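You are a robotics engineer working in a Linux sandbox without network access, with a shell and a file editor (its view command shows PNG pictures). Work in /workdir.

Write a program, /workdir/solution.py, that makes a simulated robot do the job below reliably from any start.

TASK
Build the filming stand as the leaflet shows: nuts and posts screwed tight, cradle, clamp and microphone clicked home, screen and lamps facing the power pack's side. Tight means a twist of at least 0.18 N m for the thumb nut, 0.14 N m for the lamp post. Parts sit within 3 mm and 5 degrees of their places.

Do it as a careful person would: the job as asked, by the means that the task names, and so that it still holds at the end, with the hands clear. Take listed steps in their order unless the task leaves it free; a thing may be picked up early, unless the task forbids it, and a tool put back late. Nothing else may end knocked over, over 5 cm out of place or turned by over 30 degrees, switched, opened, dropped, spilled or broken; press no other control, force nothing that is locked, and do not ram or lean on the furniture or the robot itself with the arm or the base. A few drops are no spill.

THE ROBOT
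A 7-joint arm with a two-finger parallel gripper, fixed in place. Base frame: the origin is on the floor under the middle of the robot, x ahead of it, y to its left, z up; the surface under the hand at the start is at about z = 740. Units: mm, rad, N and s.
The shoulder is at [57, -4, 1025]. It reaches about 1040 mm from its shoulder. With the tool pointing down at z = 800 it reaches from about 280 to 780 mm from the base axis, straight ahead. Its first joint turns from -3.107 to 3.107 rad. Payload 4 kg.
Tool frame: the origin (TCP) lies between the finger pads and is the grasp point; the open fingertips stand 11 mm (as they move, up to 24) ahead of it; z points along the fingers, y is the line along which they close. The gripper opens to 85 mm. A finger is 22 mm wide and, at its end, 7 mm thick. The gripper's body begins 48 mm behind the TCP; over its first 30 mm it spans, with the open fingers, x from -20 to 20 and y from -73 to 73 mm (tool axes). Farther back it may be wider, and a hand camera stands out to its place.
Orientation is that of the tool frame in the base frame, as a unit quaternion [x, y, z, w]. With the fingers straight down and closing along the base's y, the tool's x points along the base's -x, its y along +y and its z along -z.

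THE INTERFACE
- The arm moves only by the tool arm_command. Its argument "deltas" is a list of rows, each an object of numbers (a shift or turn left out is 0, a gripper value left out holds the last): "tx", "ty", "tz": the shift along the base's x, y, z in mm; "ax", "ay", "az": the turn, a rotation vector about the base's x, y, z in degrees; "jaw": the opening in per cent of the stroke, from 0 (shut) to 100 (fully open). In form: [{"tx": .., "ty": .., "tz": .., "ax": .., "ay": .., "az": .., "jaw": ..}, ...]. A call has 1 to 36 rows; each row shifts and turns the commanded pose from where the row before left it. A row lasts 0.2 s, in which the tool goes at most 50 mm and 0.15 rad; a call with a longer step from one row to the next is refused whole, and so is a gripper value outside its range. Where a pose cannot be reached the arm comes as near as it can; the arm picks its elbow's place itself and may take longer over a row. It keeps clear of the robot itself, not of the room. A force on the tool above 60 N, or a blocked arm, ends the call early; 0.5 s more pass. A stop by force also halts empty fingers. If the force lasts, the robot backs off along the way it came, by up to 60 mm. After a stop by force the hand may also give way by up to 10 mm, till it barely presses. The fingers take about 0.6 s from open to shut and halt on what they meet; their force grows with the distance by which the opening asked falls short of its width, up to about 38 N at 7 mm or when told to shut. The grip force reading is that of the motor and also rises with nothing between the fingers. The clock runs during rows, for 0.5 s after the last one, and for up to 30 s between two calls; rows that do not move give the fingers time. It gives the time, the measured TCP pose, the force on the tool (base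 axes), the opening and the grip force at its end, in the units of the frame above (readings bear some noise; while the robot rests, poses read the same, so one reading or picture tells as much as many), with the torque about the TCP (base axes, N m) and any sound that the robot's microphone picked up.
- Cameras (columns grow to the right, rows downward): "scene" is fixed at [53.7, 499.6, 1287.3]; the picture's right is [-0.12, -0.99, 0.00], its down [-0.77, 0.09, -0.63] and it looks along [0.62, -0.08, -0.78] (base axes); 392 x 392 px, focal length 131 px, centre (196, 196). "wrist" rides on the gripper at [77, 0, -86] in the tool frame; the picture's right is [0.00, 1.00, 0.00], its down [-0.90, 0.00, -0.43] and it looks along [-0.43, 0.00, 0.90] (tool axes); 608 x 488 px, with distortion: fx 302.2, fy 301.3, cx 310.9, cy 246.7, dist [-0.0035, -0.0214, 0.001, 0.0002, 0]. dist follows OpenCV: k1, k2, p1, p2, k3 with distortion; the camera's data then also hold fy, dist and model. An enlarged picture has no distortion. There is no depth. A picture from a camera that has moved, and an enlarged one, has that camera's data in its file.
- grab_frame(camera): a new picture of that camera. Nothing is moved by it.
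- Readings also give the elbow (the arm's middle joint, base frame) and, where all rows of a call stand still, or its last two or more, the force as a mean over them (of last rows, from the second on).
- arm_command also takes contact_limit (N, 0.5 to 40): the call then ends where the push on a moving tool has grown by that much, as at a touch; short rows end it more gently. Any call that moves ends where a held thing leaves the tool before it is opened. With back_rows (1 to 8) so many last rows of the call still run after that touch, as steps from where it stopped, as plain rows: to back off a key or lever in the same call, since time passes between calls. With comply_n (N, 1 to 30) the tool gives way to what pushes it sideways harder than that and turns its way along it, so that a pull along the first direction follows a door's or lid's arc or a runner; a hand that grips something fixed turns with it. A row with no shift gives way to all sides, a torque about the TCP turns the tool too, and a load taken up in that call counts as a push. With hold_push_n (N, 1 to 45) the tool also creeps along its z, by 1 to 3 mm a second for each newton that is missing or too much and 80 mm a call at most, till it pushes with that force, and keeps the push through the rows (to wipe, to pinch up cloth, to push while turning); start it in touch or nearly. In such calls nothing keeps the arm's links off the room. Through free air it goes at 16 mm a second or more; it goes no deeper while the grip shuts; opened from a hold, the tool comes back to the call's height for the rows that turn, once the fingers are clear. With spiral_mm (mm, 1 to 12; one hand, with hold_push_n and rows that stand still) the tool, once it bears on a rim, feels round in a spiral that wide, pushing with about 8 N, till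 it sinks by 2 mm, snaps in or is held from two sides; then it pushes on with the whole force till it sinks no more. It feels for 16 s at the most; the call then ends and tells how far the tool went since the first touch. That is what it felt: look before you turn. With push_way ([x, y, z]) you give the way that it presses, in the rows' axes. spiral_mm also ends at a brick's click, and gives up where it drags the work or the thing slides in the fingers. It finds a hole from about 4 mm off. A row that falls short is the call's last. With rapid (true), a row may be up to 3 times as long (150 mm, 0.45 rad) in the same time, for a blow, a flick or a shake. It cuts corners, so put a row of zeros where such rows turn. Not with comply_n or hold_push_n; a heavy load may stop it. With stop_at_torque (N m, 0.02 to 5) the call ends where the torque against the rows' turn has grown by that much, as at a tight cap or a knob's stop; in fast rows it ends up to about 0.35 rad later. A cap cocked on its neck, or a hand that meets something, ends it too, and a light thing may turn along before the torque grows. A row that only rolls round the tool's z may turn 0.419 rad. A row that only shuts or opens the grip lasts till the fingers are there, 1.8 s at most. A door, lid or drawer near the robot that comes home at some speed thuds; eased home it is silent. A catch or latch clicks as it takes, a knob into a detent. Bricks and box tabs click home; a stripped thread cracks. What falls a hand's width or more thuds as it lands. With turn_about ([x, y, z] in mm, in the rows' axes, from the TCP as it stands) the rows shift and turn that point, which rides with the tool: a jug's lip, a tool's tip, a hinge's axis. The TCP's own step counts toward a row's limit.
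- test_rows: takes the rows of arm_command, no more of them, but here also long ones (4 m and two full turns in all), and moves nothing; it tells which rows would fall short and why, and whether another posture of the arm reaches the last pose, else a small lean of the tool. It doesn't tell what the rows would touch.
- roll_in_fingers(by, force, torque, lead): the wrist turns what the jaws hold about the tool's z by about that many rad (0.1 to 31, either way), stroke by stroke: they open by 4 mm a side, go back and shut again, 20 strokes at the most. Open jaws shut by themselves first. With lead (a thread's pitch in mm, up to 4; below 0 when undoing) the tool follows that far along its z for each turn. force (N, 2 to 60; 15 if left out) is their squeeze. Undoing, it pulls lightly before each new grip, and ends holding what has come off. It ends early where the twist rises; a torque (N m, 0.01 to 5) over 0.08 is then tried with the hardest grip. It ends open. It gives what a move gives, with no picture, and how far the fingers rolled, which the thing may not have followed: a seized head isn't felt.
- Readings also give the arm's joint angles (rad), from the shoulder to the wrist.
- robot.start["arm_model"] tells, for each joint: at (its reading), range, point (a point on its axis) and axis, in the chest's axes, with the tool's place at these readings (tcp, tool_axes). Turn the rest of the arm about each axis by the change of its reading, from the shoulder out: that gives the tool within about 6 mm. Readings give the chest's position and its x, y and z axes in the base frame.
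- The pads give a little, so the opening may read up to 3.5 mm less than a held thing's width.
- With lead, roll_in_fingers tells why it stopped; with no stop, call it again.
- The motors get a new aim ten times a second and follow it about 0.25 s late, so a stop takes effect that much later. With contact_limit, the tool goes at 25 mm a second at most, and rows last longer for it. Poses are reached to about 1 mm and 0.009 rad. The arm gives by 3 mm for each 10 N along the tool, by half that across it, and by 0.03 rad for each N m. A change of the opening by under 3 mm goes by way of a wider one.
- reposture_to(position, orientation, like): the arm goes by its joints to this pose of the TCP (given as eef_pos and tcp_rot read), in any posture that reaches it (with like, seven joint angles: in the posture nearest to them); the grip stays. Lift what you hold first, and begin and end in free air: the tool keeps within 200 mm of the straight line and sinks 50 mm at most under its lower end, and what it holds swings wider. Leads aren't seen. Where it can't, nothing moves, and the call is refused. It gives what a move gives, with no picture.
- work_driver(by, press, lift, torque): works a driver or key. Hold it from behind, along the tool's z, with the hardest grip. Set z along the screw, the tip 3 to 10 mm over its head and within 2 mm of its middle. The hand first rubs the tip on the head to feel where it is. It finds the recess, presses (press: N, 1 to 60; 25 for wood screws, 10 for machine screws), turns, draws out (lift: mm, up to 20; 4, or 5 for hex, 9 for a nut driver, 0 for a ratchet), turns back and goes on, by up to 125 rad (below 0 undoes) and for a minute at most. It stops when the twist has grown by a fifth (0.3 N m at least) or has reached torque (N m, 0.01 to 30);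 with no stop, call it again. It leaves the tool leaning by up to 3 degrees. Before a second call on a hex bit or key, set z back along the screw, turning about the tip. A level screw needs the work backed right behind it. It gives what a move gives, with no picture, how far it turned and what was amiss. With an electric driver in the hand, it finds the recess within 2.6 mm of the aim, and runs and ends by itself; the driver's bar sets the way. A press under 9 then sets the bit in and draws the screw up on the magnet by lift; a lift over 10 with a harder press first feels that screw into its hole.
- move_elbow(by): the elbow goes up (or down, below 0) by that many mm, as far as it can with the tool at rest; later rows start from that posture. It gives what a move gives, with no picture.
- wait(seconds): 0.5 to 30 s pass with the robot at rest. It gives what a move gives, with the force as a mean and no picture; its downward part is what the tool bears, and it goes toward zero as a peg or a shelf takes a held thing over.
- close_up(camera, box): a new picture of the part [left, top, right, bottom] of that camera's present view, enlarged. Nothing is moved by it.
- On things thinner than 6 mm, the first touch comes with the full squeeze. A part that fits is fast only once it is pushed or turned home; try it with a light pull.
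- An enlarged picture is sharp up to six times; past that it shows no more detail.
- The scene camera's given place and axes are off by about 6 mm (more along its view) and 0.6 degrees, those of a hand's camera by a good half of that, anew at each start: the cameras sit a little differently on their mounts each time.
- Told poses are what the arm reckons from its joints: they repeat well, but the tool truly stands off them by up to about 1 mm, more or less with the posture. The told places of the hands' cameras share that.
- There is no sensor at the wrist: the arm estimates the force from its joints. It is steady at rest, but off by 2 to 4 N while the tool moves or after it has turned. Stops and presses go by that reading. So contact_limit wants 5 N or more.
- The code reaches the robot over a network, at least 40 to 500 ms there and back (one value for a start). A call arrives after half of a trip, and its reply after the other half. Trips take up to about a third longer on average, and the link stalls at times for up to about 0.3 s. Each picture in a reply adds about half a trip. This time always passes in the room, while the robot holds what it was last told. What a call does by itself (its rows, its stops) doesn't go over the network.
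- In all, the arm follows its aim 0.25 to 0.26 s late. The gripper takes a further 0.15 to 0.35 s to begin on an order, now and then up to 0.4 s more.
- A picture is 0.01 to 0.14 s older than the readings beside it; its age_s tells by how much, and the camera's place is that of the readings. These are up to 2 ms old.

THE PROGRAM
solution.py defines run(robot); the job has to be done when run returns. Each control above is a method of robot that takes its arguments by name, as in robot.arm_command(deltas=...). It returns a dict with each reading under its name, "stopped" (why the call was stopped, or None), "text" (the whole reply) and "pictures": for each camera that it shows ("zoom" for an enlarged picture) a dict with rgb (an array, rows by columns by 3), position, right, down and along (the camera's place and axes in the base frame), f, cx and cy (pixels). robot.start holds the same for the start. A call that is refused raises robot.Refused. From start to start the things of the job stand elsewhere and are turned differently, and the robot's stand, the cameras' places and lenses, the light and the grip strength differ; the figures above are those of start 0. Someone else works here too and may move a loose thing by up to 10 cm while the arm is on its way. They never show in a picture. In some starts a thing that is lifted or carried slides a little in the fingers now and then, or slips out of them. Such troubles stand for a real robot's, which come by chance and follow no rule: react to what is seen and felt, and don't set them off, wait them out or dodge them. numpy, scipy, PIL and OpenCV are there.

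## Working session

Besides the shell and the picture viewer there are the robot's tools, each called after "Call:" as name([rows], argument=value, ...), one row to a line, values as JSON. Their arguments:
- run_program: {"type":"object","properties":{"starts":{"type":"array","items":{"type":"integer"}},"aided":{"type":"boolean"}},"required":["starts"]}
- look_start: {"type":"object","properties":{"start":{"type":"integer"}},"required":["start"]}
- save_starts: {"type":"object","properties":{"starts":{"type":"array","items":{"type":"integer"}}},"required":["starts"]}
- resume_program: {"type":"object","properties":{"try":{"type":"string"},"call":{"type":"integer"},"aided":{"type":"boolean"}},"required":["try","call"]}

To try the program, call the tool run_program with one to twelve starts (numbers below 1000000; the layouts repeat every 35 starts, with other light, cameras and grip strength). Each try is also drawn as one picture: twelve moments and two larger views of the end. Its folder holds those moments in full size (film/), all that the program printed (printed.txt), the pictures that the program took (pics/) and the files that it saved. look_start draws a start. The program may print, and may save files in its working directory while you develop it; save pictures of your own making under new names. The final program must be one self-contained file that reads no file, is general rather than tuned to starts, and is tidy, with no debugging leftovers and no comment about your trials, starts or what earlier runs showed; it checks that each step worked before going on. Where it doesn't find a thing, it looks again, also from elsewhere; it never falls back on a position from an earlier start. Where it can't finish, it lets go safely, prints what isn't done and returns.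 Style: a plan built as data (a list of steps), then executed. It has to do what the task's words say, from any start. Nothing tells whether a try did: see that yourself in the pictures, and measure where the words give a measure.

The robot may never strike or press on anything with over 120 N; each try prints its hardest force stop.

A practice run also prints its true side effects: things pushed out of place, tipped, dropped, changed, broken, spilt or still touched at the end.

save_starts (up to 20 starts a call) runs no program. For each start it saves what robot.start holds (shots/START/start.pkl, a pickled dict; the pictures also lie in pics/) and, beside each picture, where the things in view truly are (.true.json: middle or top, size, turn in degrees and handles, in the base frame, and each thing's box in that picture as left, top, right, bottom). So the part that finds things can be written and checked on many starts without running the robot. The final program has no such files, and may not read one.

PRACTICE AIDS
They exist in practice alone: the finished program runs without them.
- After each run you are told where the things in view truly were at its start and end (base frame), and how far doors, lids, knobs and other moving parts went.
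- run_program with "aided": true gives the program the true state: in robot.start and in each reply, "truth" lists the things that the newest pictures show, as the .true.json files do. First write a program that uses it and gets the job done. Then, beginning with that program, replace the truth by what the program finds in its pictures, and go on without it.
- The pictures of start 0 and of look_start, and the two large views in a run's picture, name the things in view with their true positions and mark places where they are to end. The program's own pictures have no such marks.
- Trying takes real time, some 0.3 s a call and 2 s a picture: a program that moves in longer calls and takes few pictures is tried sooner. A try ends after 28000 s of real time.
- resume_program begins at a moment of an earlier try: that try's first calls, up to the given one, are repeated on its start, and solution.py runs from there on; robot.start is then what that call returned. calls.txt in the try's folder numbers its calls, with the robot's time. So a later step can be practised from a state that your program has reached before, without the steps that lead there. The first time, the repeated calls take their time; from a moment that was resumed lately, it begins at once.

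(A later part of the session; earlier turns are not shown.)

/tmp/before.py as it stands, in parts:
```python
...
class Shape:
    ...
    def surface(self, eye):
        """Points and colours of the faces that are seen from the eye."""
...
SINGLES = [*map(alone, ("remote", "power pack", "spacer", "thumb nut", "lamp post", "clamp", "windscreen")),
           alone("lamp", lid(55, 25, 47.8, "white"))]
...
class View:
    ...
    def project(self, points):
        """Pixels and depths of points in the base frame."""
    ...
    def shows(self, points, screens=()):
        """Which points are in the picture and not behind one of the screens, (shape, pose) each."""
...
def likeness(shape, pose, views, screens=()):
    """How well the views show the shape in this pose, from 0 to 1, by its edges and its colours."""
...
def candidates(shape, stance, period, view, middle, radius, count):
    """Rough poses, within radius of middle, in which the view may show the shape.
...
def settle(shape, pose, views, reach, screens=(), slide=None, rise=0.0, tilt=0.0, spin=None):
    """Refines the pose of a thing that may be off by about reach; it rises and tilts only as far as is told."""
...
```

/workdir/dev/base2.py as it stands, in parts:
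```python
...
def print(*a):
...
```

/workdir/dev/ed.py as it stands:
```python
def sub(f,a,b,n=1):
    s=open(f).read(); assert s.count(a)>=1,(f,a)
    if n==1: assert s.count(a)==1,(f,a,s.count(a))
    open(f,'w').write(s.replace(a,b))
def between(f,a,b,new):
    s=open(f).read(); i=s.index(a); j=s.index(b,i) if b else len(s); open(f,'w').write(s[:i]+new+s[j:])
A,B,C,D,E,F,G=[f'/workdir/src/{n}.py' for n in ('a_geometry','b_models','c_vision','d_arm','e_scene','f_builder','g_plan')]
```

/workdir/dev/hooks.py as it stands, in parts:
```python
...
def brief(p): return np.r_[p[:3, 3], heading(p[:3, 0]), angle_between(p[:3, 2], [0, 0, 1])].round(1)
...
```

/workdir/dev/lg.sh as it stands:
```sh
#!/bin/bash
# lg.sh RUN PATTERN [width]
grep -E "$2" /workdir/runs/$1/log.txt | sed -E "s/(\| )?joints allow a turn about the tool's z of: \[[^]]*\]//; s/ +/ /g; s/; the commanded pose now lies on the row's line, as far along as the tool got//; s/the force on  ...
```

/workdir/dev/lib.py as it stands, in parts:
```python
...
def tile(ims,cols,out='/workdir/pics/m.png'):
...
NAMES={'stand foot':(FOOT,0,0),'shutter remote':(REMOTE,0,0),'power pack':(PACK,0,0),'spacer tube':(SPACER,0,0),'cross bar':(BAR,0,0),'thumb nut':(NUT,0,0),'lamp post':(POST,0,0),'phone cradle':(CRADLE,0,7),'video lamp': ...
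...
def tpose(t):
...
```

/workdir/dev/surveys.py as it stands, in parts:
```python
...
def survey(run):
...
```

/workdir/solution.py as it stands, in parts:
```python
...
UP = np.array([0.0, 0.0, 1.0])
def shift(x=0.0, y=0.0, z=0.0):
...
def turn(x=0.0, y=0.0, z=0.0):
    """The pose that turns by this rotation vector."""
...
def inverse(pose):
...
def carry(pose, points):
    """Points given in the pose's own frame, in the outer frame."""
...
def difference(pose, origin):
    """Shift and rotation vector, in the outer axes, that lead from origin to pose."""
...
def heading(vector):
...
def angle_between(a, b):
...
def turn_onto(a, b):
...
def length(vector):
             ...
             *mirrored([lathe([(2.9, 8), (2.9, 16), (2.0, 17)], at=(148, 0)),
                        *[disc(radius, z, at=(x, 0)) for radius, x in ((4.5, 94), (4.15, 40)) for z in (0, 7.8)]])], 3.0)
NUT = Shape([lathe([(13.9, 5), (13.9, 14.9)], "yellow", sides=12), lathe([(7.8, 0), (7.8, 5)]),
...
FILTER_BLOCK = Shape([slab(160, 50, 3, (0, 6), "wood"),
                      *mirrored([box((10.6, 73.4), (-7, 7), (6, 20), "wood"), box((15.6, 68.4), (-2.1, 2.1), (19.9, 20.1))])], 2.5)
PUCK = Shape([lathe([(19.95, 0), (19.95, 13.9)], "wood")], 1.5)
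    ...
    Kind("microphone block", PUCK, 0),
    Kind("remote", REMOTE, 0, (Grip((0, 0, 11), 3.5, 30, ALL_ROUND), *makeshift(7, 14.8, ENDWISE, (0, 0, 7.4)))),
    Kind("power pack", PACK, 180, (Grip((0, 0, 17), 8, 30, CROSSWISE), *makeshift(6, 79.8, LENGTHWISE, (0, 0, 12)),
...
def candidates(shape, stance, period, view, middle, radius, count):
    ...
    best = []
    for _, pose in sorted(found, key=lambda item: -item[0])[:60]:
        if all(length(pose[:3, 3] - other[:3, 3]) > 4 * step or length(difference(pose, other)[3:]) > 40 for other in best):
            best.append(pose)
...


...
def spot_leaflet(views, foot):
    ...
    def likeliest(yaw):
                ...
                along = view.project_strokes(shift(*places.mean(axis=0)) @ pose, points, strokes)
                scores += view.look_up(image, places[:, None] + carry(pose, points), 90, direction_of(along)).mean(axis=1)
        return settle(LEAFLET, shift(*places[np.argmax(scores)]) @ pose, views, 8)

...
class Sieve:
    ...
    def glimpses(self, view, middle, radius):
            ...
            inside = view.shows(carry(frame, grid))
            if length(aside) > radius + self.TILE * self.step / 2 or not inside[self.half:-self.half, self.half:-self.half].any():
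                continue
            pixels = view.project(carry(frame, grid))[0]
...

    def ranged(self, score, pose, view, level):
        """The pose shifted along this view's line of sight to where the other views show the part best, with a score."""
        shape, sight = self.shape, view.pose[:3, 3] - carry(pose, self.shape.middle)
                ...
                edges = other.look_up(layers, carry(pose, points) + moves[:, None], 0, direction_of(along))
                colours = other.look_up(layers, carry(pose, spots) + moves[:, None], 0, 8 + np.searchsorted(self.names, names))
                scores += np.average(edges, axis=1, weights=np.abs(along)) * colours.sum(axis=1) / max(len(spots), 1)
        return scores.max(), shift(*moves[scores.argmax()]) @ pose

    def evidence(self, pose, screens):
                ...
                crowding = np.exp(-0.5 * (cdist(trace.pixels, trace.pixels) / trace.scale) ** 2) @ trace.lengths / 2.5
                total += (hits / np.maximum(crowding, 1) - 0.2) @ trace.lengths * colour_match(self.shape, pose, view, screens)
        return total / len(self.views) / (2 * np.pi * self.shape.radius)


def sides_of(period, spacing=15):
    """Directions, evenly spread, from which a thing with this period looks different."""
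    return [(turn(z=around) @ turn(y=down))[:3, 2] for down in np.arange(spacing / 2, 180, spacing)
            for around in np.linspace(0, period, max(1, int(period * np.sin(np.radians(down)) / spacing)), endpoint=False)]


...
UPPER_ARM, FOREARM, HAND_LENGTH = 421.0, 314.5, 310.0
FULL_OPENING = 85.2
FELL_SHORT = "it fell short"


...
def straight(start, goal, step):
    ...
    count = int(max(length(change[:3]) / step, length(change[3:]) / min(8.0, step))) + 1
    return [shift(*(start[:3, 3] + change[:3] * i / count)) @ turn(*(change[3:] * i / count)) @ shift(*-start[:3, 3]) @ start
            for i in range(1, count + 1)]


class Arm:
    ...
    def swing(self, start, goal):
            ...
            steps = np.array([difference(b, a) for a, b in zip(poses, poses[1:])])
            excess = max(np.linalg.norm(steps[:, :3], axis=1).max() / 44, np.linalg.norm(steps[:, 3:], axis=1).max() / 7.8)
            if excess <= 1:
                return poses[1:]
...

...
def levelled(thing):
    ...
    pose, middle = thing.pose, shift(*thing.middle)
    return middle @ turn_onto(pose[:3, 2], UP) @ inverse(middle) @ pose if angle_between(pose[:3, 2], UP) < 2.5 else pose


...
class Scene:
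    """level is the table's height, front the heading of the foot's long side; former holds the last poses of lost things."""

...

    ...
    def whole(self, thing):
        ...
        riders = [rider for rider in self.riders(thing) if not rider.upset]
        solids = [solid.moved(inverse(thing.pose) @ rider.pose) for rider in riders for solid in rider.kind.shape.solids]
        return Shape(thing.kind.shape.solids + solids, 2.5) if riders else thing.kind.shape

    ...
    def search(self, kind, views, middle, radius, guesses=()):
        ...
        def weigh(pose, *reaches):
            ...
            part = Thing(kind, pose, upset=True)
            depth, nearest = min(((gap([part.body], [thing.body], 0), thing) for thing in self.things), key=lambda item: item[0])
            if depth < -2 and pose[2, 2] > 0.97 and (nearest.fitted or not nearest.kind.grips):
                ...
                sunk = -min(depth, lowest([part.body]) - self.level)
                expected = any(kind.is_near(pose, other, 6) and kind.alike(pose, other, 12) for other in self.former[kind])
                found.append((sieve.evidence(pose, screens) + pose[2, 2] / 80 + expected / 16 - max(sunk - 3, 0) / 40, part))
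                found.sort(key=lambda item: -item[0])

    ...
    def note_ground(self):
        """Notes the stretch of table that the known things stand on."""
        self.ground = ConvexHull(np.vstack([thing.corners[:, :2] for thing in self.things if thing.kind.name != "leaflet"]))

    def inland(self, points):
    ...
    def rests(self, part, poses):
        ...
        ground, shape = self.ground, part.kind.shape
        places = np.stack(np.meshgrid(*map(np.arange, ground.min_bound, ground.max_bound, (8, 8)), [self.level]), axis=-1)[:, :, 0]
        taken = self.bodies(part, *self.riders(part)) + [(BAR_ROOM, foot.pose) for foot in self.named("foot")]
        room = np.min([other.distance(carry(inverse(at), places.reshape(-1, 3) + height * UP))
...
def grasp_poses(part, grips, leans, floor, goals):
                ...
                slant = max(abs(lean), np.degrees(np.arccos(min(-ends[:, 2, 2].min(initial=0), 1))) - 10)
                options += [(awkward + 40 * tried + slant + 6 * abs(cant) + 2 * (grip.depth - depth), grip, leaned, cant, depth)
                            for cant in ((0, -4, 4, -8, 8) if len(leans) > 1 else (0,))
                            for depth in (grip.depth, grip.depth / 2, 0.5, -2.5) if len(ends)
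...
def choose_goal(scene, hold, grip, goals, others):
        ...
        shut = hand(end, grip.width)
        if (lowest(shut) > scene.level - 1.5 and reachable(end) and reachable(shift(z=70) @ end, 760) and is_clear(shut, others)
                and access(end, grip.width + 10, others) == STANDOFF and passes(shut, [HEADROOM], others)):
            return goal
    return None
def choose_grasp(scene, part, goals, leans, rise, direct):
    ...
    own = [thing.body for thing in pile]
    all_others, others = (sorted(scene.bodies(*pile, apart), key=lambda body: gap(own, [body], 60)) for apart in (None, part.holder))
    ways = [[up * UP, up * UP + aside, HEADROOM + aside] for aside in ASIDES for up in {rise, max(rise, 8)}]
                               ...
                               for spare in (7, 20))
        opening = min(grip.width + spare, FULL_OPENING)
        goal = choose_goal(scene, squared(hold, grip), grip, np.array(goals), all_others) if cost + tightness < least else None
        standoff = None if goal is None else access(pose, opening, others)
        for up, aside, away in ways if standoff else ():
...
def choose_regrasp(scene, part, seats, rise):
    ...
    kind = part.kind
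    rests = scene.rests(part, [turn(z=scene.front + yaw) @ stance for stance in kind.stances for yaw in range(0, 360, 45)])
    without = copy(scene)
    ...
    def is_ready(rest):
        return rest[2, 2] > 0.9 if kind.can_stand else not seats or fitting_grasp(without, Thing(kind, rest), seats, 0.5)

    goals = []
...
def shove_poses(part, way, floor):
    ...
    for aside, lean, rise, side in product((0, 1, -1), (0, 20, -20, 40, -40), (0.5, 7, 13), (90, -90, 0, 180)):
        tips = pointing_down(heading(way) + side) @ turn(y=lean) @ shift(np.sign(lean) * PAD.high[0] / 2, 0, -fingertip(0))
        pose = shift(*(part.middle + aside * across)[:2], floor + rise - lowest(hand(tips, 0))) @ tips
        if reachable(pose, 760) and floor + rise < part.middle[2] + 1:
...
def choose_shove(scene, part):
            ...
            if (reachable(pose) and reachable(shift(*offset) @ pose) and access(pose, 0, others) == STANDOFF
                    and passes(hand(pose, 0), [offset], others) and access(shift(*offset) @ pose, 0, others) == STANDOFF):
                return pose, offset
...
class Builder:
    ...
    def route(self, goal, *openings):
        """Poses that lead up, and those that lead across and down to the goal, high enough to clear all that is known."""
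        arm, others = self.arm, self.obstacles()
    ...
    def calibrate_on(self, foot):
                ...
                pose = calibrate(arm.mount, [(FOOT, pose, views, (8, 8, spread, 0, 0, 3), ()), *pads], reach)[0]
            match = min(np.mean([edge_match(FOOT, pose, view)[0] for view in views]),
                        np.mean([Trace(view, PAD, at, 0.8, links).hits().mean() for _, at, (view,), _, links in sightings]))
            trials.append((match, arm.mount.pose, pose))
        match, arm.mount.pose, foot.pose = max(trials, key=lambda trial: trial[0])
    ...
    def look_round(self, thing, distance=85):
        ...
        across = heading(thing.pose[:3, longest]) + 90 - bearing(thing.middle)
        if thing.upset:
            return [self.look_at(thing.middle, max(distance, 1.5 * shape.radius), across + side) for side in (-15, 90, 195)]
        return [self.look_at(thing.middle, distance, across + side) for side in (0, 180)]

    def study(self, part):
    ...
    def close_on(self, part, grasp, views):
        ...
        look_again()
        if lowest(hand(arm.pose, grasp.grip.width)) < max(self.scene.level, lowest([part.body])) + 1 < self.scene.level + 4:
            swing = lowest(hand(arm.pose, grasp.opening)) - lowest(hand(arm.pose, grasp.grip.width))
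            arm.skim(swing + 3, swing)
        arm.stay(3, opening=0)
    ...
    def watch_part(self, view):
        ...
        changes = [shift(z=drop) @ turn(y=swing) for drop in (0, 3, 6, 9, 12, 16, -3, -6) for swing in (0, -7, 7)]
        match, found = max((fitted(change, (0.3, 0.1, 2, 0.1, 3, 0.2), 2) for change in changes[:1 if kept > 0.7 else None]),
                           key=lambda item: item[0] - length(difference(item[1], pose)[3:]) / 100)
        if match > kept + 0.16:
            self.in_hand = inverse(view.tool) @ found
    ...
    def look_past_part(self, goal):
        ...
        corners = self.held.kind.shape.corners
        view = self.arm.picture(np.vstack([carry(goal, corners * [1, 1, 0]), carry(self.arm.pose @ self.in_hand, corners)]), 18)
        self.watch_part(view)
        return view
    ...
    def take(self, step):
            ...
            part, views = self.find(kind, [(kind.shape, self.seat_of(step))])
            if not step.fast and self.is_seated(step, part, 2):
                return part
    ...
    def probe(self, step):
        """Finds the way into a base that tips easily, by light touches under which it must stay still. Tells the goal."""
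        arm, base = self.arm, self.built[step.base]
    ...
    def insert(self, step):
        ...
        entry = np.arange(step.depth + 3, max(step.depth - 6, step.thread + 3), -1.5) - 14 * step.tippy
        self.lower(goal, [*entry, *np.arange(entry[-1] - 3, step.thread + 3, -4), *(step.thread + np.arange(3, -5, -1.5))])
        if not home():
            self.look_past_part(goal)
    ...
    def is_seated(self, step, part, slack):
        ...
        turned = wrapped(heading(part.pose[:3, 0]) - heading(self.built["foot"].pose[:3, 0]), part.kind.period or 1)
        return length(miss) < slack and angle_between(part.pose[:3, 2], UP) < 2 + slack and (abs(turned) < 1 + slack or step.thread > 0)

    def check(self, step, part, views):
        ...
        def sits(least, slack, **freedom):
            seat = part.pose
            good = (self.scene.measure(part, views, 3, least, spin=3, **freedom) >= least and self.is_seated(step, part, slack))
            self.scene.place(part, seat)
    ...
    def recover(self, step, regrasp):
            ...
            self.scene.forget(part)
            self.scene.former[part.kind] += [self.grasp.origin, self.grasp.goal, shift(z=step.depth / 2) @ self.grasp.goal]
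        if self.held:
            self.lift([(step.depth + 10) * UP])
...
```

```bash
cd /workdir && cp -r src dev/src_020b && python3 - <<'E'
exec(open('/workdir/dev/ed.py').read())
import glob
def brk(before, after, indent):
    """break the line between two fragments"""
    hits=[f for f in (A,B,C,D,E,F,G) if before+' '+after in open(f).read()]
    assert len(hits)==1,(before,after,hits)
    sub(hits[0],before+' '+after,before+'\n'+' '*indent+after)
def rep(a,b):
    hits=[f for f in (A,B,C,D,E,F,G) if a in open(f).read()]
    assert len(hits)==1,(a,hits)
    sub(hits[0],a,b)
brk('*[disc(radius, z, at=(x, 0))','for radius, x',26)
brk('box((10.6, 73.4), (-7, 7), (6, 20), "wood"),','box((15.6',33)
between(B,'    Kind("remote", REMOTE',']}','''    Kind("remote", REMOTE, 0, grips=(
        Grip((0, 0, 11), 3.5, 30, ALL_ROUND),
        *makeshift(7, 14.8, ENDWISE, (0, 0, 7.4)))),
    Kind("power pack", PACK, 180, grips=(
        Grip((0, 0, 17), 8, 30, CROSSWISE),
        *makeshift(6, 79.8, LENGTHWISE, (0, 0, 12)),
        *makeshift(6, 30, CROSSWISE, (-25, 0, 12), (25, 0, 12)),
        *makeshift(6, 24, ENDWISE, (0, 0, 12)))),
    Kind("spacer", SPACER, 0, count=2, grips=(
        Grip((0, 0, 25), 10, 22, ALL_ROUND),
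        *makeshift(6, 22, ALL_ROUND, (0, 0, 8)),
        *makeshift(6, 34.8, ENDWISE, (0, 0, 17.4)))),
    Kind("cross bar", BAR, 180, grips=(
        Grip((0, 0, 4), 7, 30, CROSSWISE),
        *makeshift(7, 30, CROSSWISE, (-28, 0, 4), (28, 0, 4)))),
    Kind("thumb nut", NUT, 30, count=2, threaded=True, grips=(
        Grip((0, 0, 10), 6, 27, ON_FLATS),
        *makeshift(6, 14.9, ENDWISE, (0, 0, 7.45)))),
    Kind("lamp post", POST, 30, count=2, threaded=True, grips=(
        Grip((0, 0, 33), 11, 22.2, ON_FLATS),
        *makeshift(6, 22.2, ON_FLATS, (0, 0, 10)))),
    Kind("cradle", CRADLE, 180, grips=(
        Grip((0, 0, 2.5), 1.7, 22, CROSSWISE),
        *makeshift(8, 10.3, LENGTHWISE, (-60.15, 0, 28), (60.15, 0, 28)),
        *makeshift(4, 22, CROSSWISE, (-28, 0, 2.5), (28, 0, 2.5)),
        *makeshift(6, 5, ENDWISE, (0, 0, 2.5)))),
    Kind("lamp", LAMP, 360, count=2, two_faced=True, grips=(
        Grip((0, 0, 36), 10, 56, LENGTHWISE),
        Grip((0, 0, 36), 10, 26.4, CROSSWISE, 12),
        *makeshift(6, 56, LENGTHWISE, (0, 0, 14)),
        *makeshift(6, 47.8, ENDWISE, (0, 0, 23.9)))),
    Kind("phone", PHONE, 360, two_faced=True, leash=55, grips=(
        *[Grip((x, 0, 44), 11, 8, CROSSWISE, abs(x) / 2) for x in (0, -24, 24, -36, 36)],
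        *makeshift(8, 8, CROSSWISE, (-44, 0, 42), (44, 0, 42), (-44, 0, 14), (44, 0, 14)),
        *makeshift(6, 56.8, ENDWISE, (0, 0, 28.4), (-38, 0, 28.4), (38, 0, 28.4)))),
    Kind("filter", FILTER, 180, count=2, two_faced=True, grips=(
        Grip((0, 0, 52), 5.5, 2.3, CROSSWISE),
        Grip((0, 0, 51), 5.5, 21.6, LENGTHWISE, 30),
        *makeshift(5, 49.6, LENGTHWISE, (0, 0, 10), (0, 0, 32)),
        *makeshift(5, 58.2, ENDWISE, (0, 0, 29.1)))),
    Kind("clamp", CLAMP, 180, grips=(
        Grip((0, 0, 0), 5, 17.4, CROSSWISE),
        Grip((0, 0, 2), 5, 49.8, LENGTHWISE, 20),
        *makeshift(6, 23, ENDWISE, (0, 0, 3.5)))),
    Kind("microphone", MICROPHONE, 0, grips=(
        Grip((0, 0, 14), 8, 18.8, ALL_ROUND),
        *makeshift(6, 49, ENDWISE, (0, 0, 15.5)))),
    Kind("windscreen", WINDSCREEN, 0, grips=(
        Grip((0, 0, 15), 8, 30, ALL_ROUND),
        *makeshift(8, 31.2, ENDWISE, (0, 0, 15.6)))),
''')
brk('or length(difference(pose, other)[3:]) > 40','for other in best',15)
rep('''                scores += view.look_up(image, places[:, None] + carry(pose, points), 90, direction_of(along)).mean(axis=1)
''','''                edges = view.look_up(image, places[:, None] + carry(pose, points), 90, direction_of(along))
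                scores += edges.mean(axis=1)
''')
rep('''            if length(aside) > radius + self.TILE * self.step / 2 or not inside[self.half:-self.half, self.half:-self.half].any():
''','''            tile_shows = inside[self.half:-self.half, self.half:-self.half].any()
            if length(aside) > radius + self.TILE * self.step / 2 or not tile_shows:
''')
rep('''"""The pose shifted along this view's line of sight to where the other views show the part best, with a score."""''',
    '''"""A score, and the pose shifted along this view's line of sight to where the others show the part best."""''')
rep('''                colours = other.look_up(layers, carry(pose, spots) + moves[:, None], 0, 8 + np.searchsorted(self.names, names))
''','''                wanted = 8 + np.searchsorted(self.names, names)
                colours = other.look_up(layers, carry(pose, spots) + moves[:, None], 0, wanted)
''')
rep('''                total += (hits / np.maximum(crowding, 1) - 0.2) @ trace.lengths * colour_match(self.shape, pose, view, screens)
''','''                edges = (hits / np.maximum(crowding, 1) - 0.2) @ trace.lengths
                total += edges * colour_match(self.shape, pose, view, screens)
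''')
rep('''    return [(turn(z=around) @ turn(y=down))[:3, 2] for down in np.arange(spacing / 2, 180, spacing)
            for around in np.linspace(0, period, max(1, int(period * np.sin(np.radians(down)) / spacing)), endpoint=False)]
''','''    sides = []
    for down in np.arange(spacing / 2, 180, spacing):
        count = max(1, int(period * np.sin(np.radians(down)) / spacing))
        sides += [(turn(z=around) @ turn(y=down))[:3, 2] for around in np.linspace(0, period, count, endpoint=False)]
    return sides
''')
rep('''    return [shift(*(start[:3, 3] + change[:3] * i / count)) @ turn(*(change[3:] * i / count)) @ shift(*-start[:3, 3]) @ start
            for i in range(1, count + 1)]
''','''    origin = shift(*start[:3, 3])
    return [origin @ nudge(change * i / count) @ inverse(origin) @ start for i in range(1, count + 1)]
''')
rep('''            excess = max(np.linalg.norm(steps[:, :3], axis=1).max() / 44, np.linalg.norm(steps[:, 3:], axis=1).max() / 7.8)
''','''            excess = (np.linalg.norm(steps.reshape(-1, 2, 3), axis=2) / LONGEST_ROW).max()
''')
rep('''FULL_OPENING = 85.2
''','''FULL_OPENING = 85.2
LONGEST_ROW = (44.0, 7.8)  # its shift and its turn
''')
rep('''    return middle @ turn_onto(pose[:3, 2], UP) @ inverse(middle) @ pose if angle_between(pose[:3, 2], UP) < 2.5 else pose
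''','''    if angle_between(pose[:3, 2], UP) >= 2.5:
        return pose
    return middle @ turn_onto(pose[:3, 2], UP) @ inverse(middle) @ pose
''')
rep('''    """level is the table's height, front the heading of the foot's long side; former holds the last poses of lost things."""''',
    '''    """level: the table's height; front: the heading of the foot's long side; former: last poses of lost things."""''')
brk('solid.moved(inverse(thing.pose) @ rider.pose)','for rider in riders',18)
brk('thing) for thing in self.things),','key=lambda item',33)
brk('and kind.alike(pose, other, 12)','for other in self.former',31)
rep('''                found.append((sieve.evidence(pose, screens) + pose[2, 2] / 80 + expected / 16 - max(sunk - 3, 0) / 40, part))
''','''                likely = pose[2, 2] / 80 + expected / 16 - max(sunk - 3, 0) / 40
                found.append((sieve.evidence(pose, screens) + likely, part))
''')
rep('''        self.ground = ConvexHull(np.vstack([thing.corners[:, :2] for thing in self.things if thing.kind.name != "leaflet"]))
''','''        corners = np.vstack([thing.corners for thing in self.things if thing.kind.name != "leaflet"])
        self.ground = ConvexHull(corners[:, :2])
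''')
rep('''        places = np.stack(np.meshgrid(*map(np.arange, ground.min_bound, ground.max_bound, (8, 8)), [self.level]), axis=-1)[:, :, 0]
''','''        xs, ys = map(np.arange, ground.min_bound, ground.max_bound, (8, 8))
        places = np.stack(np.meshgrid(xs, ys, [self.level]), axis=-1)[:, :, 0]
''')
rep('''                options += [(awkward + 40 * tried + slant + 6 * abs(cant) + 2 * (grip.depth - depth), grip, leaned, cant, depth)
''','''                cost = awkward + 40 * tried + slant
                options += [(cost + 6 * abs(cant) + 2 * (grip.depth - depth), grip, leaned, cant, depth)
''')
rep('''reachable(shift(z=70) @ end, 760) and is_clear(shut, others)
                and access(end, grip.width + 10, others) == STANDOFF and passes(shut, [HEADROOM], others)):''','''reachable(shift(z=70) @ end, 760)
                and is_clear(shut, others) and access(end, grip.width + 10, others) == STANDOFF
                and passes(shut, [HEADROOM], others)):''')
brk('key=lambda body: gap(own, [body], 60))','for apart in',26)
rep('''        opening = min(grip.width + spare, FULL_OPENING)
        goal = choose_goal(scene, squared(hold, grip), grip, np.array(goals), all_others) if cost + tightness < least else None
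''','''        if cost + tightness >= least:
            continue
        opening = min(grip.width + spare, FULL_OPENING)
        goal = choose_goal(scene, squared(hold, grip), grip, np.array(goals), all_others)
''')
brk('[turn(z=scene.front + yaw) @ stance','for stance in kind.stances',31)
rep('''        return rest[2, 2] > 0.9 if kind.can_stand else not seats or fitting_grasp(without, Thing(kind, rest), seats, 0.5)
''','''        if kind.can_stand:
            return rest[2, 2] > 0.9
        return not seats or fitting_grasp(without, Thing(kind, rest), seats, 0.5)
''')
rep('''        tips = pointing_down(heading(way) + side) @ turn(y=lean) @ shift(np.sign(lean) * PAD.high[0] / 2, 0, -fingertip(0))
''','''        behind_tips = shift(np.sign(lean) * PAD.high[0] / 2, 0, -fingertip(0))
        tips = pointing_down(heading(way) + side) @ turn(y=lean) @ behind_tips
''')
brk('and passes(hand(pose, 0), [offset], others)','and access(',20)
rep('''"""Poses that lead up, and those that lead across and down to the goal, high enough to clear all that is known."""''',
    '''"""Poses that lead up, clear of all that is known, and those that lead across and down to the goal."""''')
rep('''            match = min(np.mean([edge_match(FOOT, pose, view)[0] for view in views]),
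                        np.mean([Trace(view, PAD, at, 0.8, links).hits().mean() for _, at, (view,), _, links in sightings]))
''','''            pad_hits = [Trace(view, PAD, at, 0.8, links).hits().mean() for _, at, (view,), _, links in sightings]
            match = min(np.mean([edge_match(FOOT, pose, view)[0] for view in views]), np.mean(pad_hits))
''')
rep('''        if thing.upset:
            return [self.look_at(thing.middle, max(distance, 1.5 * shape.radius), across + side) for side in (-15, 90, 195)]
        return [self.look_at(thing.middle, distance, across + side) for side in (0, 180)]
''','''        distance, sides = (max(distance, 1.5 * shape.radius), (-15, 90, 195)) if thing.upset else (distance, (0, 180))
        return [self.look_at(thing.middle, distance, across + side) for side in sides]
''')
rep('''        if lowest(hand(arm.pose, grasp.grip.width)) < max(self.scene.level, lowest([part.body])) + 1 < self.scene.level + 4:
            swing = lowest(hand(arm.pose, grasp.opening)) - lowest(hand(arm.pose, grasp.grip.width))
''','''        tips, level = lowest(hand(arm.pose, grasp.grip.width)), self.scene.level
        if tips < max(level, lowest([part.body])) + 1 < level + 4:
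            swing = lowest(hand(arm.pose, grasp.opening)) - tips
''')
rep('''        match, found = max((fitted(change, (0.3, 0.1, 2, 0.1, 3, 0.2), 2) for change in changes[:1 if kept > 0.7 else None]),
                           key=lambda item: item[0] - length(difference(item[1], pose)[3:]) / 100)
''','''        fits = [fitted(change, (0.3, 0.1, 2, 0.1, 3, 0.2), 2) for change in changes[:1 if kept > 0.7 else None]]
        match, found = max(fits, key=lambda item: item[0] - length(difference(item[1], pose)[3:]) / 100)
''')
rep('''        view = self.arm.picture(np.vstack([carry(goal, corners * [1, 1, 0]), carry(self.arm.pose @ self.in_hand, corners)]), 18)
''','''        both = np.vstack([carry(goal, corners * [1, 1, 0]), carry(self.arm.pose @ self.in_hand, corners)])
        view = self.arm.picture(both, 18)
''')
rep('''"""Finds the way into a base that tips easily, by light touches under which it must stay still. Tells the goal."""''',
    '''"""Feels the way into a base that tips easily, by touches under which it must stay still. Tells the goal."""''')
rep('''        self.lower(goal, [*entry, *np.arange(entry[-1] - 3, step.thread + 3, -4), *(step.thread + np.arange(3, -5, -1.5))])
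''','''        landing = step.thread + np.arange(3, -5, -1.5)
        self.lower(goal, [*entry, *np.arange(entry[-1] - 3, landing[0], -4), *landing])
''')
rep('''        return length(miss) < slack and angle_between(part.pose[:3, 2], UP) < 2 + slack and (abs(turned) < 1 + slack or step.thread > 0)
''','''        return (length(miss) < slack and angle_between(part.pose[:3, 2], UP) < 2 + slack
                and (abs(turned) < 1 + slack or step.thread > 0))
''')
brk('spin=3, **freedom) >= least','and self.is_seated',20)
rep('''            self.scene.former[part.kind] += [self.grasp.origin, self.grasp.goal, shift(z=step.depth / 2) @ self.grasp.goal]
''','''            half_home = shift(z=step.depth / 2) @ self.grasp.goal
            self.scene.former[part.kind] += [self.grasp.origin, self.grasp.goal, half_home]
''')
# uniform blank lines between the sections
for f in (A,B,C,D,E,F,G):
    s=open(f).read().strip('\n')+'\n'
    open(f,'w').write(s if f==A else '\n\n'+s)
E
python3 dev/build.py final && awk 'length>120 {print FNR": "$0}' solution.py; grep -n -B1 -A1 '^# ---' solution.py | head -5; tail -5 /tmp/t33.txt
python3 - <<'E'
import ast,re
s=open('/workdir/solution.py').read(); t=ast.parse(s)
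names=set()
for n in ast.walk(t):
    if isinstance(n,(ast.FunctionDef,ast.ClassDef)): names.add(n.name)
    if isinstance(n,(ast.Import,ast.ImportFrom)): names|={a.asname or a.name for a in n.names}
    if isinstance(n,ast.Name) and isinstance(n.ctx,ast.Store): names.add(n.id)
    if isinstance(n,ast.Attribute) and isinstance(n.ctx,ast.Store): names.add(n.attr)
used={n.id for n in ast.walk(t) if isinstance(n,ast.Name) and isinstance(n.ctx,ast.Load)}|{n.attr for n in ast.walk(t) if isinstance(n,ast.Attribute) and isinstance(n.ctx,ast.Load)}
print('unused',names-used)
import builtins
args={a.arg for n in ast.walk(t) if isinstance(n,ast.arguments) for a in n.args+n.kwonlyargs+[x for x in (n.vararg,n.kwarg) if x]}
print('undefined',{n.id for n in ast.walk(t) if isinstance(n,ast.Name)}-names-args-set(dir(builtins)))
E
```

```text
22-
23:# ---------------------------------------------------------------- poses
24-
--
88-
020 156: FALSE foot, FALSE microphone
020 157: FALSE foot, FALSE microphone
020 158: FALSE foot, thumb nut 0.64/0.57, lamp 0.59/0.46, FALSE clamp, FALSE microphone
020 160: FALSE foot, FALSE clamp, FALSE microphone
020 161: FALSE foot, MISSING thumb nut, thumb nut 0.00/0.56, windscreen 0.52/0.00
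unused {'_', 'run', '__init__'}
undefined {'refusal'}
```

```bash
cd /workdir && cat dev/t33.py; cat dev/lib.py | head -80; ls runs | tail -15; ls runs/020_start161 runs/020_start161/pics | head -60
```

```text
"""whole survey against the truth, with margins"""
exec(open('/workdir/dev/surveys.py').read())
KN={k.name:n for n,v in NAMES.items() for k in KINDS.values() if k.shape is v[0]}
def one(run):
    b,V,T=survey(run); sc=b.scene; sc.things=sc.named('foot')+sc.named('leaflet'); S=[]; s0=sc.sightings; t0=time.time()
    def spy(shape,*a):
        r=s0(shape,*a); S.extend((g.members[-1][0],s,carry(p@g.members[-1][1],[0,0,0]) if g.members[-1][0]!='filter' else p[:3,3]) for g in FIXTURES+SINGLES if g.shape is shape for s,p in r); return r
    sc.sightings=spy; sc.scan(FIXTURES+SINGLES,V,sc.things[0].middle,620); out=[]
    for k,n in KN.items():
        ts=[np.array(t['centre']) for t in T if t['name']==n]
        for c in ts:
            if not any(length(p.middle-c)<5 for p in sc.named(k)): out.append(f'MISSING {k}')
        for p in sc.named(k):
            if not any(length(p.middle-c)<5 for c in ts): out.append(f'FALSE {k}')
        good=[max([s for m,s,p in S if m==k and length((p-c)[:2])<(50 if k=='filter' else 8)],default=0) for c in ts]
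        bad=max([s for m,s,p in S if m==k and all(length((p-c)[:2])>(70 if k in('filter','cross bar','phone') else 25) for c in ts)],default=0)
        if k not in('foot','cradle') and good and (min(good)<.52 or min(good)-bad<.15): out.append(f'{k} {min(good):.2f}/{bad:.2f}')
    return run[:3]+' '+run[9:]+': '+', '.join(out)
from multiprocessing import Pool
with Pool(2) as P:
    for l in P.imap(one,[r for r in RUNS if r[:3] in sys.argv[1:] or r in sys.argv[1:]]): print(l,flush=True)
import glob,pickle,json,os,sys,time
for _f in sorted(glob.glob('/workdir/src/[a-f]_*.py')): exec(compile(open(_f).read(),_f,'exec'))
np.set_printoptions(suppress=True,linewidth=200,precision=2)
sys.path.insert(0,'/workdir/dev')
from mont import mont
def load(path,mount):
    d=pickle.load(open(path+'.pkl','rb'))
    if 'cam' in d:
        c=dict(d['cam']); c['rgb']=cv2.imread(path+'.png')[...,::-1].copy(); v=View(c,mount,d['last']['gripper_width']); v.truth=d['truth']
    else:
        v=View(list(d['pictures'].values())[0],mount,85.2); v.truth=d.get('truth')
    return v
def draw(v,items,scale=2,fing=True):
    im=cv2.resize(v.rgb[...,::-1],None,fx=scale,fy=scale,interpolation=cv2.INTER_CUBIC)
    im=np.clip(255*(im/255.)**(1/1.6),0,255).astype(np.uint8)
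    for sh,pose in items:
        t=Trace(v,sh,pose,1,v.fingers if fing else ())
        if not t.share: continue
        for p,h in zip(t.pixels,t.hits()):
            cv2.circle(im,tuple(np.round(((p+.5)*scale-.5)*16).astype(int)),16,(0,255,0) if h>.5 else (0,0,255),-1,cv2.LINE_AA,4)
    return im[::-1,::-1].copy()
def tile(ims,cols,out='/workdir/pics/m.png'):
    h=max(i.shape[0] for i in ims); w=max(i.shape[1] for i in ims)
    ims=[cv2.copyMakeBorder(i,0,h-i.shape[0],0,w-i.shape[1],0) for i in ims]
    while len(ims)%cols: ims.append(ims[0]*0)
    cv2.imwrite(out,np.vstack([np.hstack(ims[i:i+cols]) for i in range(0,len(ims),cols)]))
def rect(v,frame,xs,ys,ppm,grid=10):
    X,Y=np.meshgrid(np.arange(xs[0],xs[1],1/ppm),np.arange(ys[1],ys[0],-1/ppm))
    px,_=v.project(carry(frame,np.stack([X,Y,0*X],-1)))
    im=cv2.remap(v.rgb[...,::-1],px.astype(np.float32),None,cv2.INTER_CUBIC)
    im=np.clip(255*(im/255.)**(1/1.7),0,255).astype(np.uint8)
    gx=np.arange(np.ceil(xs[0]/grid)*grid,xs[1],grid); gy=np.arange(np.ceil(ys[0]/grid)*grid,ys[1],grid)
    for x in gx:
        cv2.putText(im,f'{x:g}',(int((x-xs[0])*ppm)-8,10),0,0.35,(0,255,255))
        for y in gy: cv2.drawMarker(im,(int(round((x-xs[0])*ppm)),int(round((ys[1]-y)*ppm))),(255,255,0),cv2.MARKER_CROSS,4)
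    for y in gy: cv2.putText(im,f'{y:g}',(0,int((ys[1]-y)*ppm)+4),0,0.35,(0,255,255))
    return im
def calib(items,mount,reach=5,fix=None):
    """items: [shape,pose,views,spread]"""
    n=len(items); strayed=np.zeros(6*n+6); spread=np.r_[np.hstack([i[3] for i in items]),4,4,4,.6,.6,.6]
    for blur in blurs(reach)+[.3]:
        terms=[]
        for k,(sh,pose,views,_) in enumerate(items):
            for v in views:
                t=Trace(v,sh,pose,3*blur,v.fingers)
                if not t.share: continue
                L=np.zeros((len(t.points),6*n+6)); L[:,6*k:6*k+6]=leverage(t,pose); L[:,-6:]=-leverage(t,v.pose); terms.append((t,L))
        ch=solve(terms,spread,strayed,blur); strayed+=ch
        for k in range(n): items[k][1]=items[k][1]@nudge(ch[6*k:6*k+6])
        mount.pose=mount.pose@nudge(ch[-6:])
def vec(p): return np.r_[p[:3,3],rotation_vector(p)]
NAMES={'stand foot':(FOOT,0,0),'shutter remote':(REMOTE,0,0),'power pack':(PACK,0,0),'spacer tube':(SPACER,0,0),'cross bar':(BAR,0,0),'thumb nut':(NUT,0,0),'lamp post':(POST,0,0),'phone cradle':(CRADLE,0,7),'video lamp':(LAMP,2.8,0),'filming phone':(PHONE,0,0),'warm filter':(FILTER,0,0),'top clamp':(CLAMP,0,8),'microphone':(MICROPHONE,0,9),'foam windscreen':(WINDSCREEN,0,0)}
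def truth(s):
    T={}
    L=[t for f in glob.glob(f'/workdir/shots/{s%35}/pics/*.true.json') for t in json.load(open(f))['things']]
    L+=[t for f in glob.glob(f'/workdir/runs/007_start{s%35}/*.pkl') for t in pickle.load(open(f,'rb'))['truth'] or []]
    for t in L: T[(t['name'],tuple(t.get('centre',t.get('top'))))]=t
    return list(T.values())
def tpose(t):
    sh,dy,dz=NAMES[t['name']]
    return shift(*t['centre'][:2],t['foot_top_z'][0]+dz)@turn(z=t['yaw'])@shift(y=dy)
def log(*a): pass
def brief(p): return np.r_[p[:3, 3], heading(p[:3, 0]), angle_between(p[:3, 2], [0, 0, 1])].round(1)
def picfile(run,n):
    calls=[int(l.split()[0]) for l in open(f'/workdir/runs/{run}/calls.txt') if 'close_up' in l]
    F=sorted(glob.glob(f'/workdir/runs/{run}/pics/*_zoom.png'),key=lambda f:int(os.path.basename(f).split('_')[0]))
    return F[calls[-len(F):].index(n)]
def pic(run,n,mount,w=85.2):
    f=picfile(run,n); c=json.load(open(f[:-4]+'.json')); c['rgb']=cv2.imread(f)[...,::-1].copy()
    return View(c,mount,w)
def topview(sc,c,r=160,S=480,extra=(),mark=None):
    im=np.full((S,S,3),255,np.uint8); L=[]
    for sh,p,col in [(*t.body,(0,0,255) if t is mark else (0,0,0)) for t in sc.things]+[(*b,(0,160,0)) for b in extra]:
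        for s in sh.solids: P=carry(p,s.corners); L.append((P[:,2].max(),P,col))
    for z,P,col in sorted(L,key=lambda x:x[0]):
        q=cv2.convexHull((np.c_[c[1]-P[:,1],c[0]-P[:,0]]*S/2/r+S/2).astype(np.int32)); o=im.copy(); g=int(max(60,240-(z-740)*1.3))
        cv2.fillConvexPoly(o,q,(g,g,g)); im=cv2.addWeighted(o,.4,im,.6,0); cv2.polylines(im,[q],True,col,1,cv2.LINE_AA)
    return im
def state_of(run,n=None):
    S=pickle.load(open(f'/workdir/runs/{run}/states.pkl','rb')); d=S[max(k for k in S if n is None or k<=n)]
018_start113
018_start115
019_start107
020_start151
020_start152
020_start154
020_start155
020_start156
020_start157
020_start158
020_start160
020_start161
020_start162
020_start163
020_start164
runs/020_start161:
calls.txt
film
film.png
log.txt
pics
printed.txt
snaps.pkl
solution.py
states.pkl
truth.pkl

runs/020_start161/pics:
000_scene.json
000_scene.png
000_wrist.json
000_wrist.png
002_zoom.json
002_zoom.png
005_zoom.json
005_zoom.png
006_zoom.json
006_zoom.png
008_zoom.json
008_zoom.png
011_zoom.json
011_zoom.png
012_zoom.json
012_zoom.png
015_zoom.json
015_zoom.png
017_zoom.json
017_zoom.png
019_zoom.json
019_zoom.png
022_zoom.json
022_zoom.png
024_zoom.json
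024_zoom.png
027_zoom.json
027_zoom.png
029_zoom.json
029_zoom.png
031_zoom.json
031_zoom.png
035_zoom.json
035_zoom.png
038_zoom.json
038_zoom.png
040_zoom.json
040_zoom.png
043_zoom.json
043_zoom.png
046_zoom.json
046_zoom.png
048_zoom.json
048_zoom.png
051_zoom.json
051_zoom.png
053_zoom.json
```

```bash
cd /workdir && cat dev/surveys.py; dev/lg.sh 020_start161 'found|TROUBLE|seek|glimps|pinned|GONE' 200 | head -40; cat > dev/t34.py <<'E'
exec(open('/workdir/dev/surveys.py').read())
b,V,T=survey('020_start161'); sc=b.scene; ims=[]
for t in T:
    if t['name'] in('thumb nut','shutter remote'):
        p=tpose(t); print(t['name'],brief(p))
        sh=NAMES[t['name']][0]
        for i,v in enumerate(V):
            if v.shows(p[None,:3,3],v.fingers)[0]:
                q=settle(sh,p,[v],2)
                print('  ',i,edge_match(sh,q,v),colour_match(sh,q,v))
                px=v.project(p[:3,3])[0].astype(int); im=cv2.copyMakeBorder(v.rgb[...,::-1],50,50,50,50,0)[px[1]:px[1]+100,px[0]:px[0]+100]
                ims.append(cv2.resize(im,None,fx=2.5,fy=2.5,interpolation=cv2.INTER_CUBIC))
tile(ims,5)
E
export OMP_NUM_THREADS=1 OPENBLAS_NUM_THREADS=1; python3 dev/t34.py
```

```text
exec(open('/workdir/dev/lib.py').read())
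RUNS=[os.path.basename(r) for p in ('014','016','017','018','020','021','022','023') for r in sorted(glob.glob(f'/workdir/runs/{p}_*')) if os.path.exists(r+'/states.pkl') and os.path.getsize(r+'/truth.pkl')]
def truths(run,lo,hi):
    f=open(f'/workdir/runs/{run}/truth.pkl','rb'); T={}
    while True:
        try: n,t=pickle.load(f)
        except EOFError: break
        if n>hi: break
        if n>=lo:
            for x in t: T[x['name'],tuple(np.round(np.array(x.get('centre',x.get('top')))))]=x
    return list(T.values())
def survey(run):
    S=pickle.load(open(f'/workdir/runs/{run}/states.pkl','rb')); n=min(S); b=state_of(run,n)
    calls=[int(l.split()[0]) for l in open(f'/workdir/runs/{run}/calls.txt') if 'close_up' in l]
    m=int([l for l in open(f'/workdir/runs/{run}/log.txt') if ' mount ' in l][-1][1:].split()[0])
    return b,[pic(run,c,b.mount) for c in calls if m<c<=n],truths(run,0,n)
[2 4] found foot 0.73 [467.2 289. 740. -90.3 0. ]
[26 45] found leaflet 1378.53 [712.1 330.5 739.2 -96. 0. ]
[26 45] found cross bar 0.75 [599.7 267.7 739.2 91.9 0. ]
[26 45] found power pack 0.71 [303.9 25.5 739.2 81.6 0. ]
[26 45] found lamp post 0.69 [736.6 60.6 739.2 22.1 0. ]
[26 45] found microphone block 0.69 [429.7 468.3 739.2 -0.3 0. ]
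[26 45] found phone block 0.68 [626.6 541.5 739.2 -82. 0. ]
[26 45] found lamp post 0.68 [403.5 135.6 739.2 5. 0. ]
[26 45] found cradle block 0.68 [536.5 540.3 739.2 81.9 0. ]
[26 45] found spacer 0.65 [395.7 538.3 739.2 4.9 0. ]
[26 45] found spacer 0.63 [320.7 205.2 739.2 -1.4 0. ]
[26 45] found thumb nut 0.62 [368.4 588.8 739.2 9.8 0. ]
[26 45] found filter block 0.62 [605. 1.8 739.2 78.8 0. ]
[26 45] found lamp 0.61 [ 385.3 42.1 739.2 -124. 0. ]
[26 45] found lamp 0.57 [470. 48.9 739.2 2.1 0. ]
[26 45] found clamp 0.56 [658.5 313.8 739.2 83.7 0. ]
[26 45] found thumb nut 0.56 [ 453.2 -147.6 739.2 8.7 0. ]
[26 45] found windscreen 0.52 [306.8 360.6 739.2 1.8 0. ]
[33 93] seek [362.28 649.75 759.24] [] ['remote']
[33 93] glimpsed remote 0.20 [344.7 491.7 750.1 -61.2 165.6]
[39 122] pinned remote 0.18 [344. 492.1 751.6 52.1 171.4] None v39b
[47 146] pinned remote 0.16 [344.7 492.1 751.7 118.7 170.9] None v47a
[55 176] TROUBLE the fingers missed the remote
[69 201] pinned remote 0.18 [ 342.5 493.9 751.5 -176. 168.5] None v69a
[80 237] TROUBLE the robot refused: row 1 steps farther than a row can; nothing moved
[99 271] pinned remote 0.18 [348.7 493.9 751. -10.1 168.2] None v99a
[110 305] TROUBLE the robot refused: row 1 steps farther than a row can; nothing moved
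[129 342] pinned remote 0.19 [351.5 500.8 752.3 140.9 171.8] None v129b
[137 371] TROUBLE the fingers missed the remote
[151 398] pinned remote 0.19 [ 350.8 498.8 752. -141. 171.4] None v151b
[154 423] TROUBLE the arm stopped on its way (it fell short)
[159 428] TROUBLE the arm stopped on its way (it fell short)
[174 452] pinned remote 0.17 [350.9 499.3 752. 38.7 169.2] None v174b
[182 480] TROUBLE the fingers missed the remote
[196 513] pinned remote 0.17 [351.2 503.3 751.8 -60.9 168.2] None v196b
[198 534] TROUBLE the remote has moved
[212 568] pinned remote -0.00 [324. 515.3 757. 106.4 103.1] None v212b
[218 587] seek [351.31 501.8 759.24] [] ['remote']
[218 587] glimpsed remote 0.17 [276.8 568.5 750. 124.3 164.3]
[224 607] pinned remote 0.17 [275.6 568.1 751.6 29.2 168.9] None v224a
shutter remote [ 455. -149.  740. -156.    0.]
   3 (0.868125245484979, np.float64(1.0)) 0.9552989373216589
thumb nut [344. 494. 740.  67.   0.]
   0 (0.941656714334823, np.float64(1.0)) 0.585538785360024
   1 (0.7619082807776868, np.float64(1.0)) 0.8807452274834259
thumb nut [368. 589. 740.  10.   0.]
   0 (0.811254462850146, np.float64(1.0)) 0.86567026911913
   1 (0.6930743654260267, np.float64(1.0)) 0.9233709451182107
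```

View /workdir/pics/m.png

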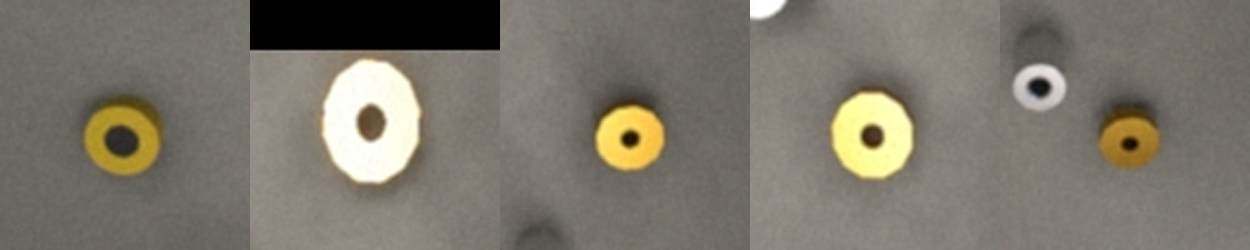

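```bash
cd /workdir && cat > dev/t34.py <<'E'
exec(open('/workdir/dev/surveys.py').read())
b,V,T=survey('020_start161'); sc=b.scene; ims=[]
g=[g for g in SINGLES if g.lowest=='thumb nut'][0]
for i in (0,1):
    v=V[i]
    for p in candidates(g.shape,shift(z=sc.level),g.period,v,sc.things[0].middle,620,8):
        q=settle(g.shape,p,[v],3); print(i,brief(p),brief(q),likeness(g.shape,q,[v]))
    px=v.project(np.array([344,494,755.]))[0].round().astype(int)
    for n in('yellow','dark'): ims.append(cv2.resize(np.dstack([cv2.copyMakeBorder(v.colours[n]*255,50,50,50,50,0)[px[1]:px[1]+100,px[0]:px[0]+100]]*3),None,fx=2,fy=2))
spots,names=g.shape.surface(np.array([0,0,5000.])); print(Counter(names))
tile(ims,4)
E
export OMP_NUM_THREADS=1 OPENBLAS_NUM_THREADS=1; python3 dev/t34.py; tail -4 /tmp/t33.txt
```

```text
0 [368.2 587.7 739.2  15.    0. ] [368.7 588.9 739.2  11.9   0. ] 0.6761952413789032
0 [146.2 752.7 739.2   0.    0. ] [148.9 753.9 739.2  -1.6   0. ] 0.1475493575573189
0 [185.2 824.7 739.2  15.    0. ] [186.4 826.6 739.2  15.9   0. ] 0.118694090370945
0 [143.2 704.7 739.2   0.    0. ] [143.  705.2 739.2  -1.5   0. ] 0.1549845657513085
0 [188.2 836.7 739.2  15.    0. ] [188.2 835.9 739.2  15.2   0. ] 0.13040461681976662
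0 [239.2 584.7 739.2  15.    0. ] [238.2 585.3 739.2  19.    0. ] 0.09791431445067574
0 [ 95.2 704.7 739.2  15.    0. ] [ 93.7 704.5 739.2  12.7   0. ] 0.11889118758478451
0 [143.2 635.7 739.2  15.    0. ] [142.5 634.8 739.2  14.7   0. ] 0.11513225961745471
1 [368.2 587.7 739.2  15.    0. ] [367.6 588.2 739.2  12.7   0. ] 0.6411487521023869
1 [398.2 551.7 739.2  15.    0. ] [396.1 550.7 739.2  17.2   0. ] 0.09042983235422558
1 [236.2 470.7 739.2   0.    0. ] [237.5 471.6 739.2  -3.6   0. ] 0.15553470839367242
1 [146.2 596.7 739.2  15.    0. ] [143.6 593.6 739.2  14.4   0. ] 0.11966776816102524
1 [146.2 641.7 739.2   0.    0. ] [145.  644.2 739.2   0.9   0. ] 0.13142684198837062
1 [185.2 470.7 739.2   0.    0. ] [185.8 470.5 739.2  -1.3   0. ] 0.11004228394013035
1 [146.2 779.7 739.2   0.    0. ] [146.2 779.7 739.2   0.    0. ] 0.0
1 [170.2 719.7 739.2   0.    0. ] [171.1 723.5 739.2   1.5   0. ] 0.10584134329125562
Counter({np.str_('yellow'): 126, np.str_('dark'): 13})
020 158: FALSE foot, thumb nut 0.64/0.57, lamp 0.59/0.46, FALSE clamp, FALSE microphone
020 160: FALSE foot, FALSE clamp, FALSE microphone
020 161: FALSE foot, MISSING thumb nut, thumb nut 0.00/0.56, windscreen 0.52/0.00
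020 162: FALSE foot, FALSE clamp, FALSE microphone
```

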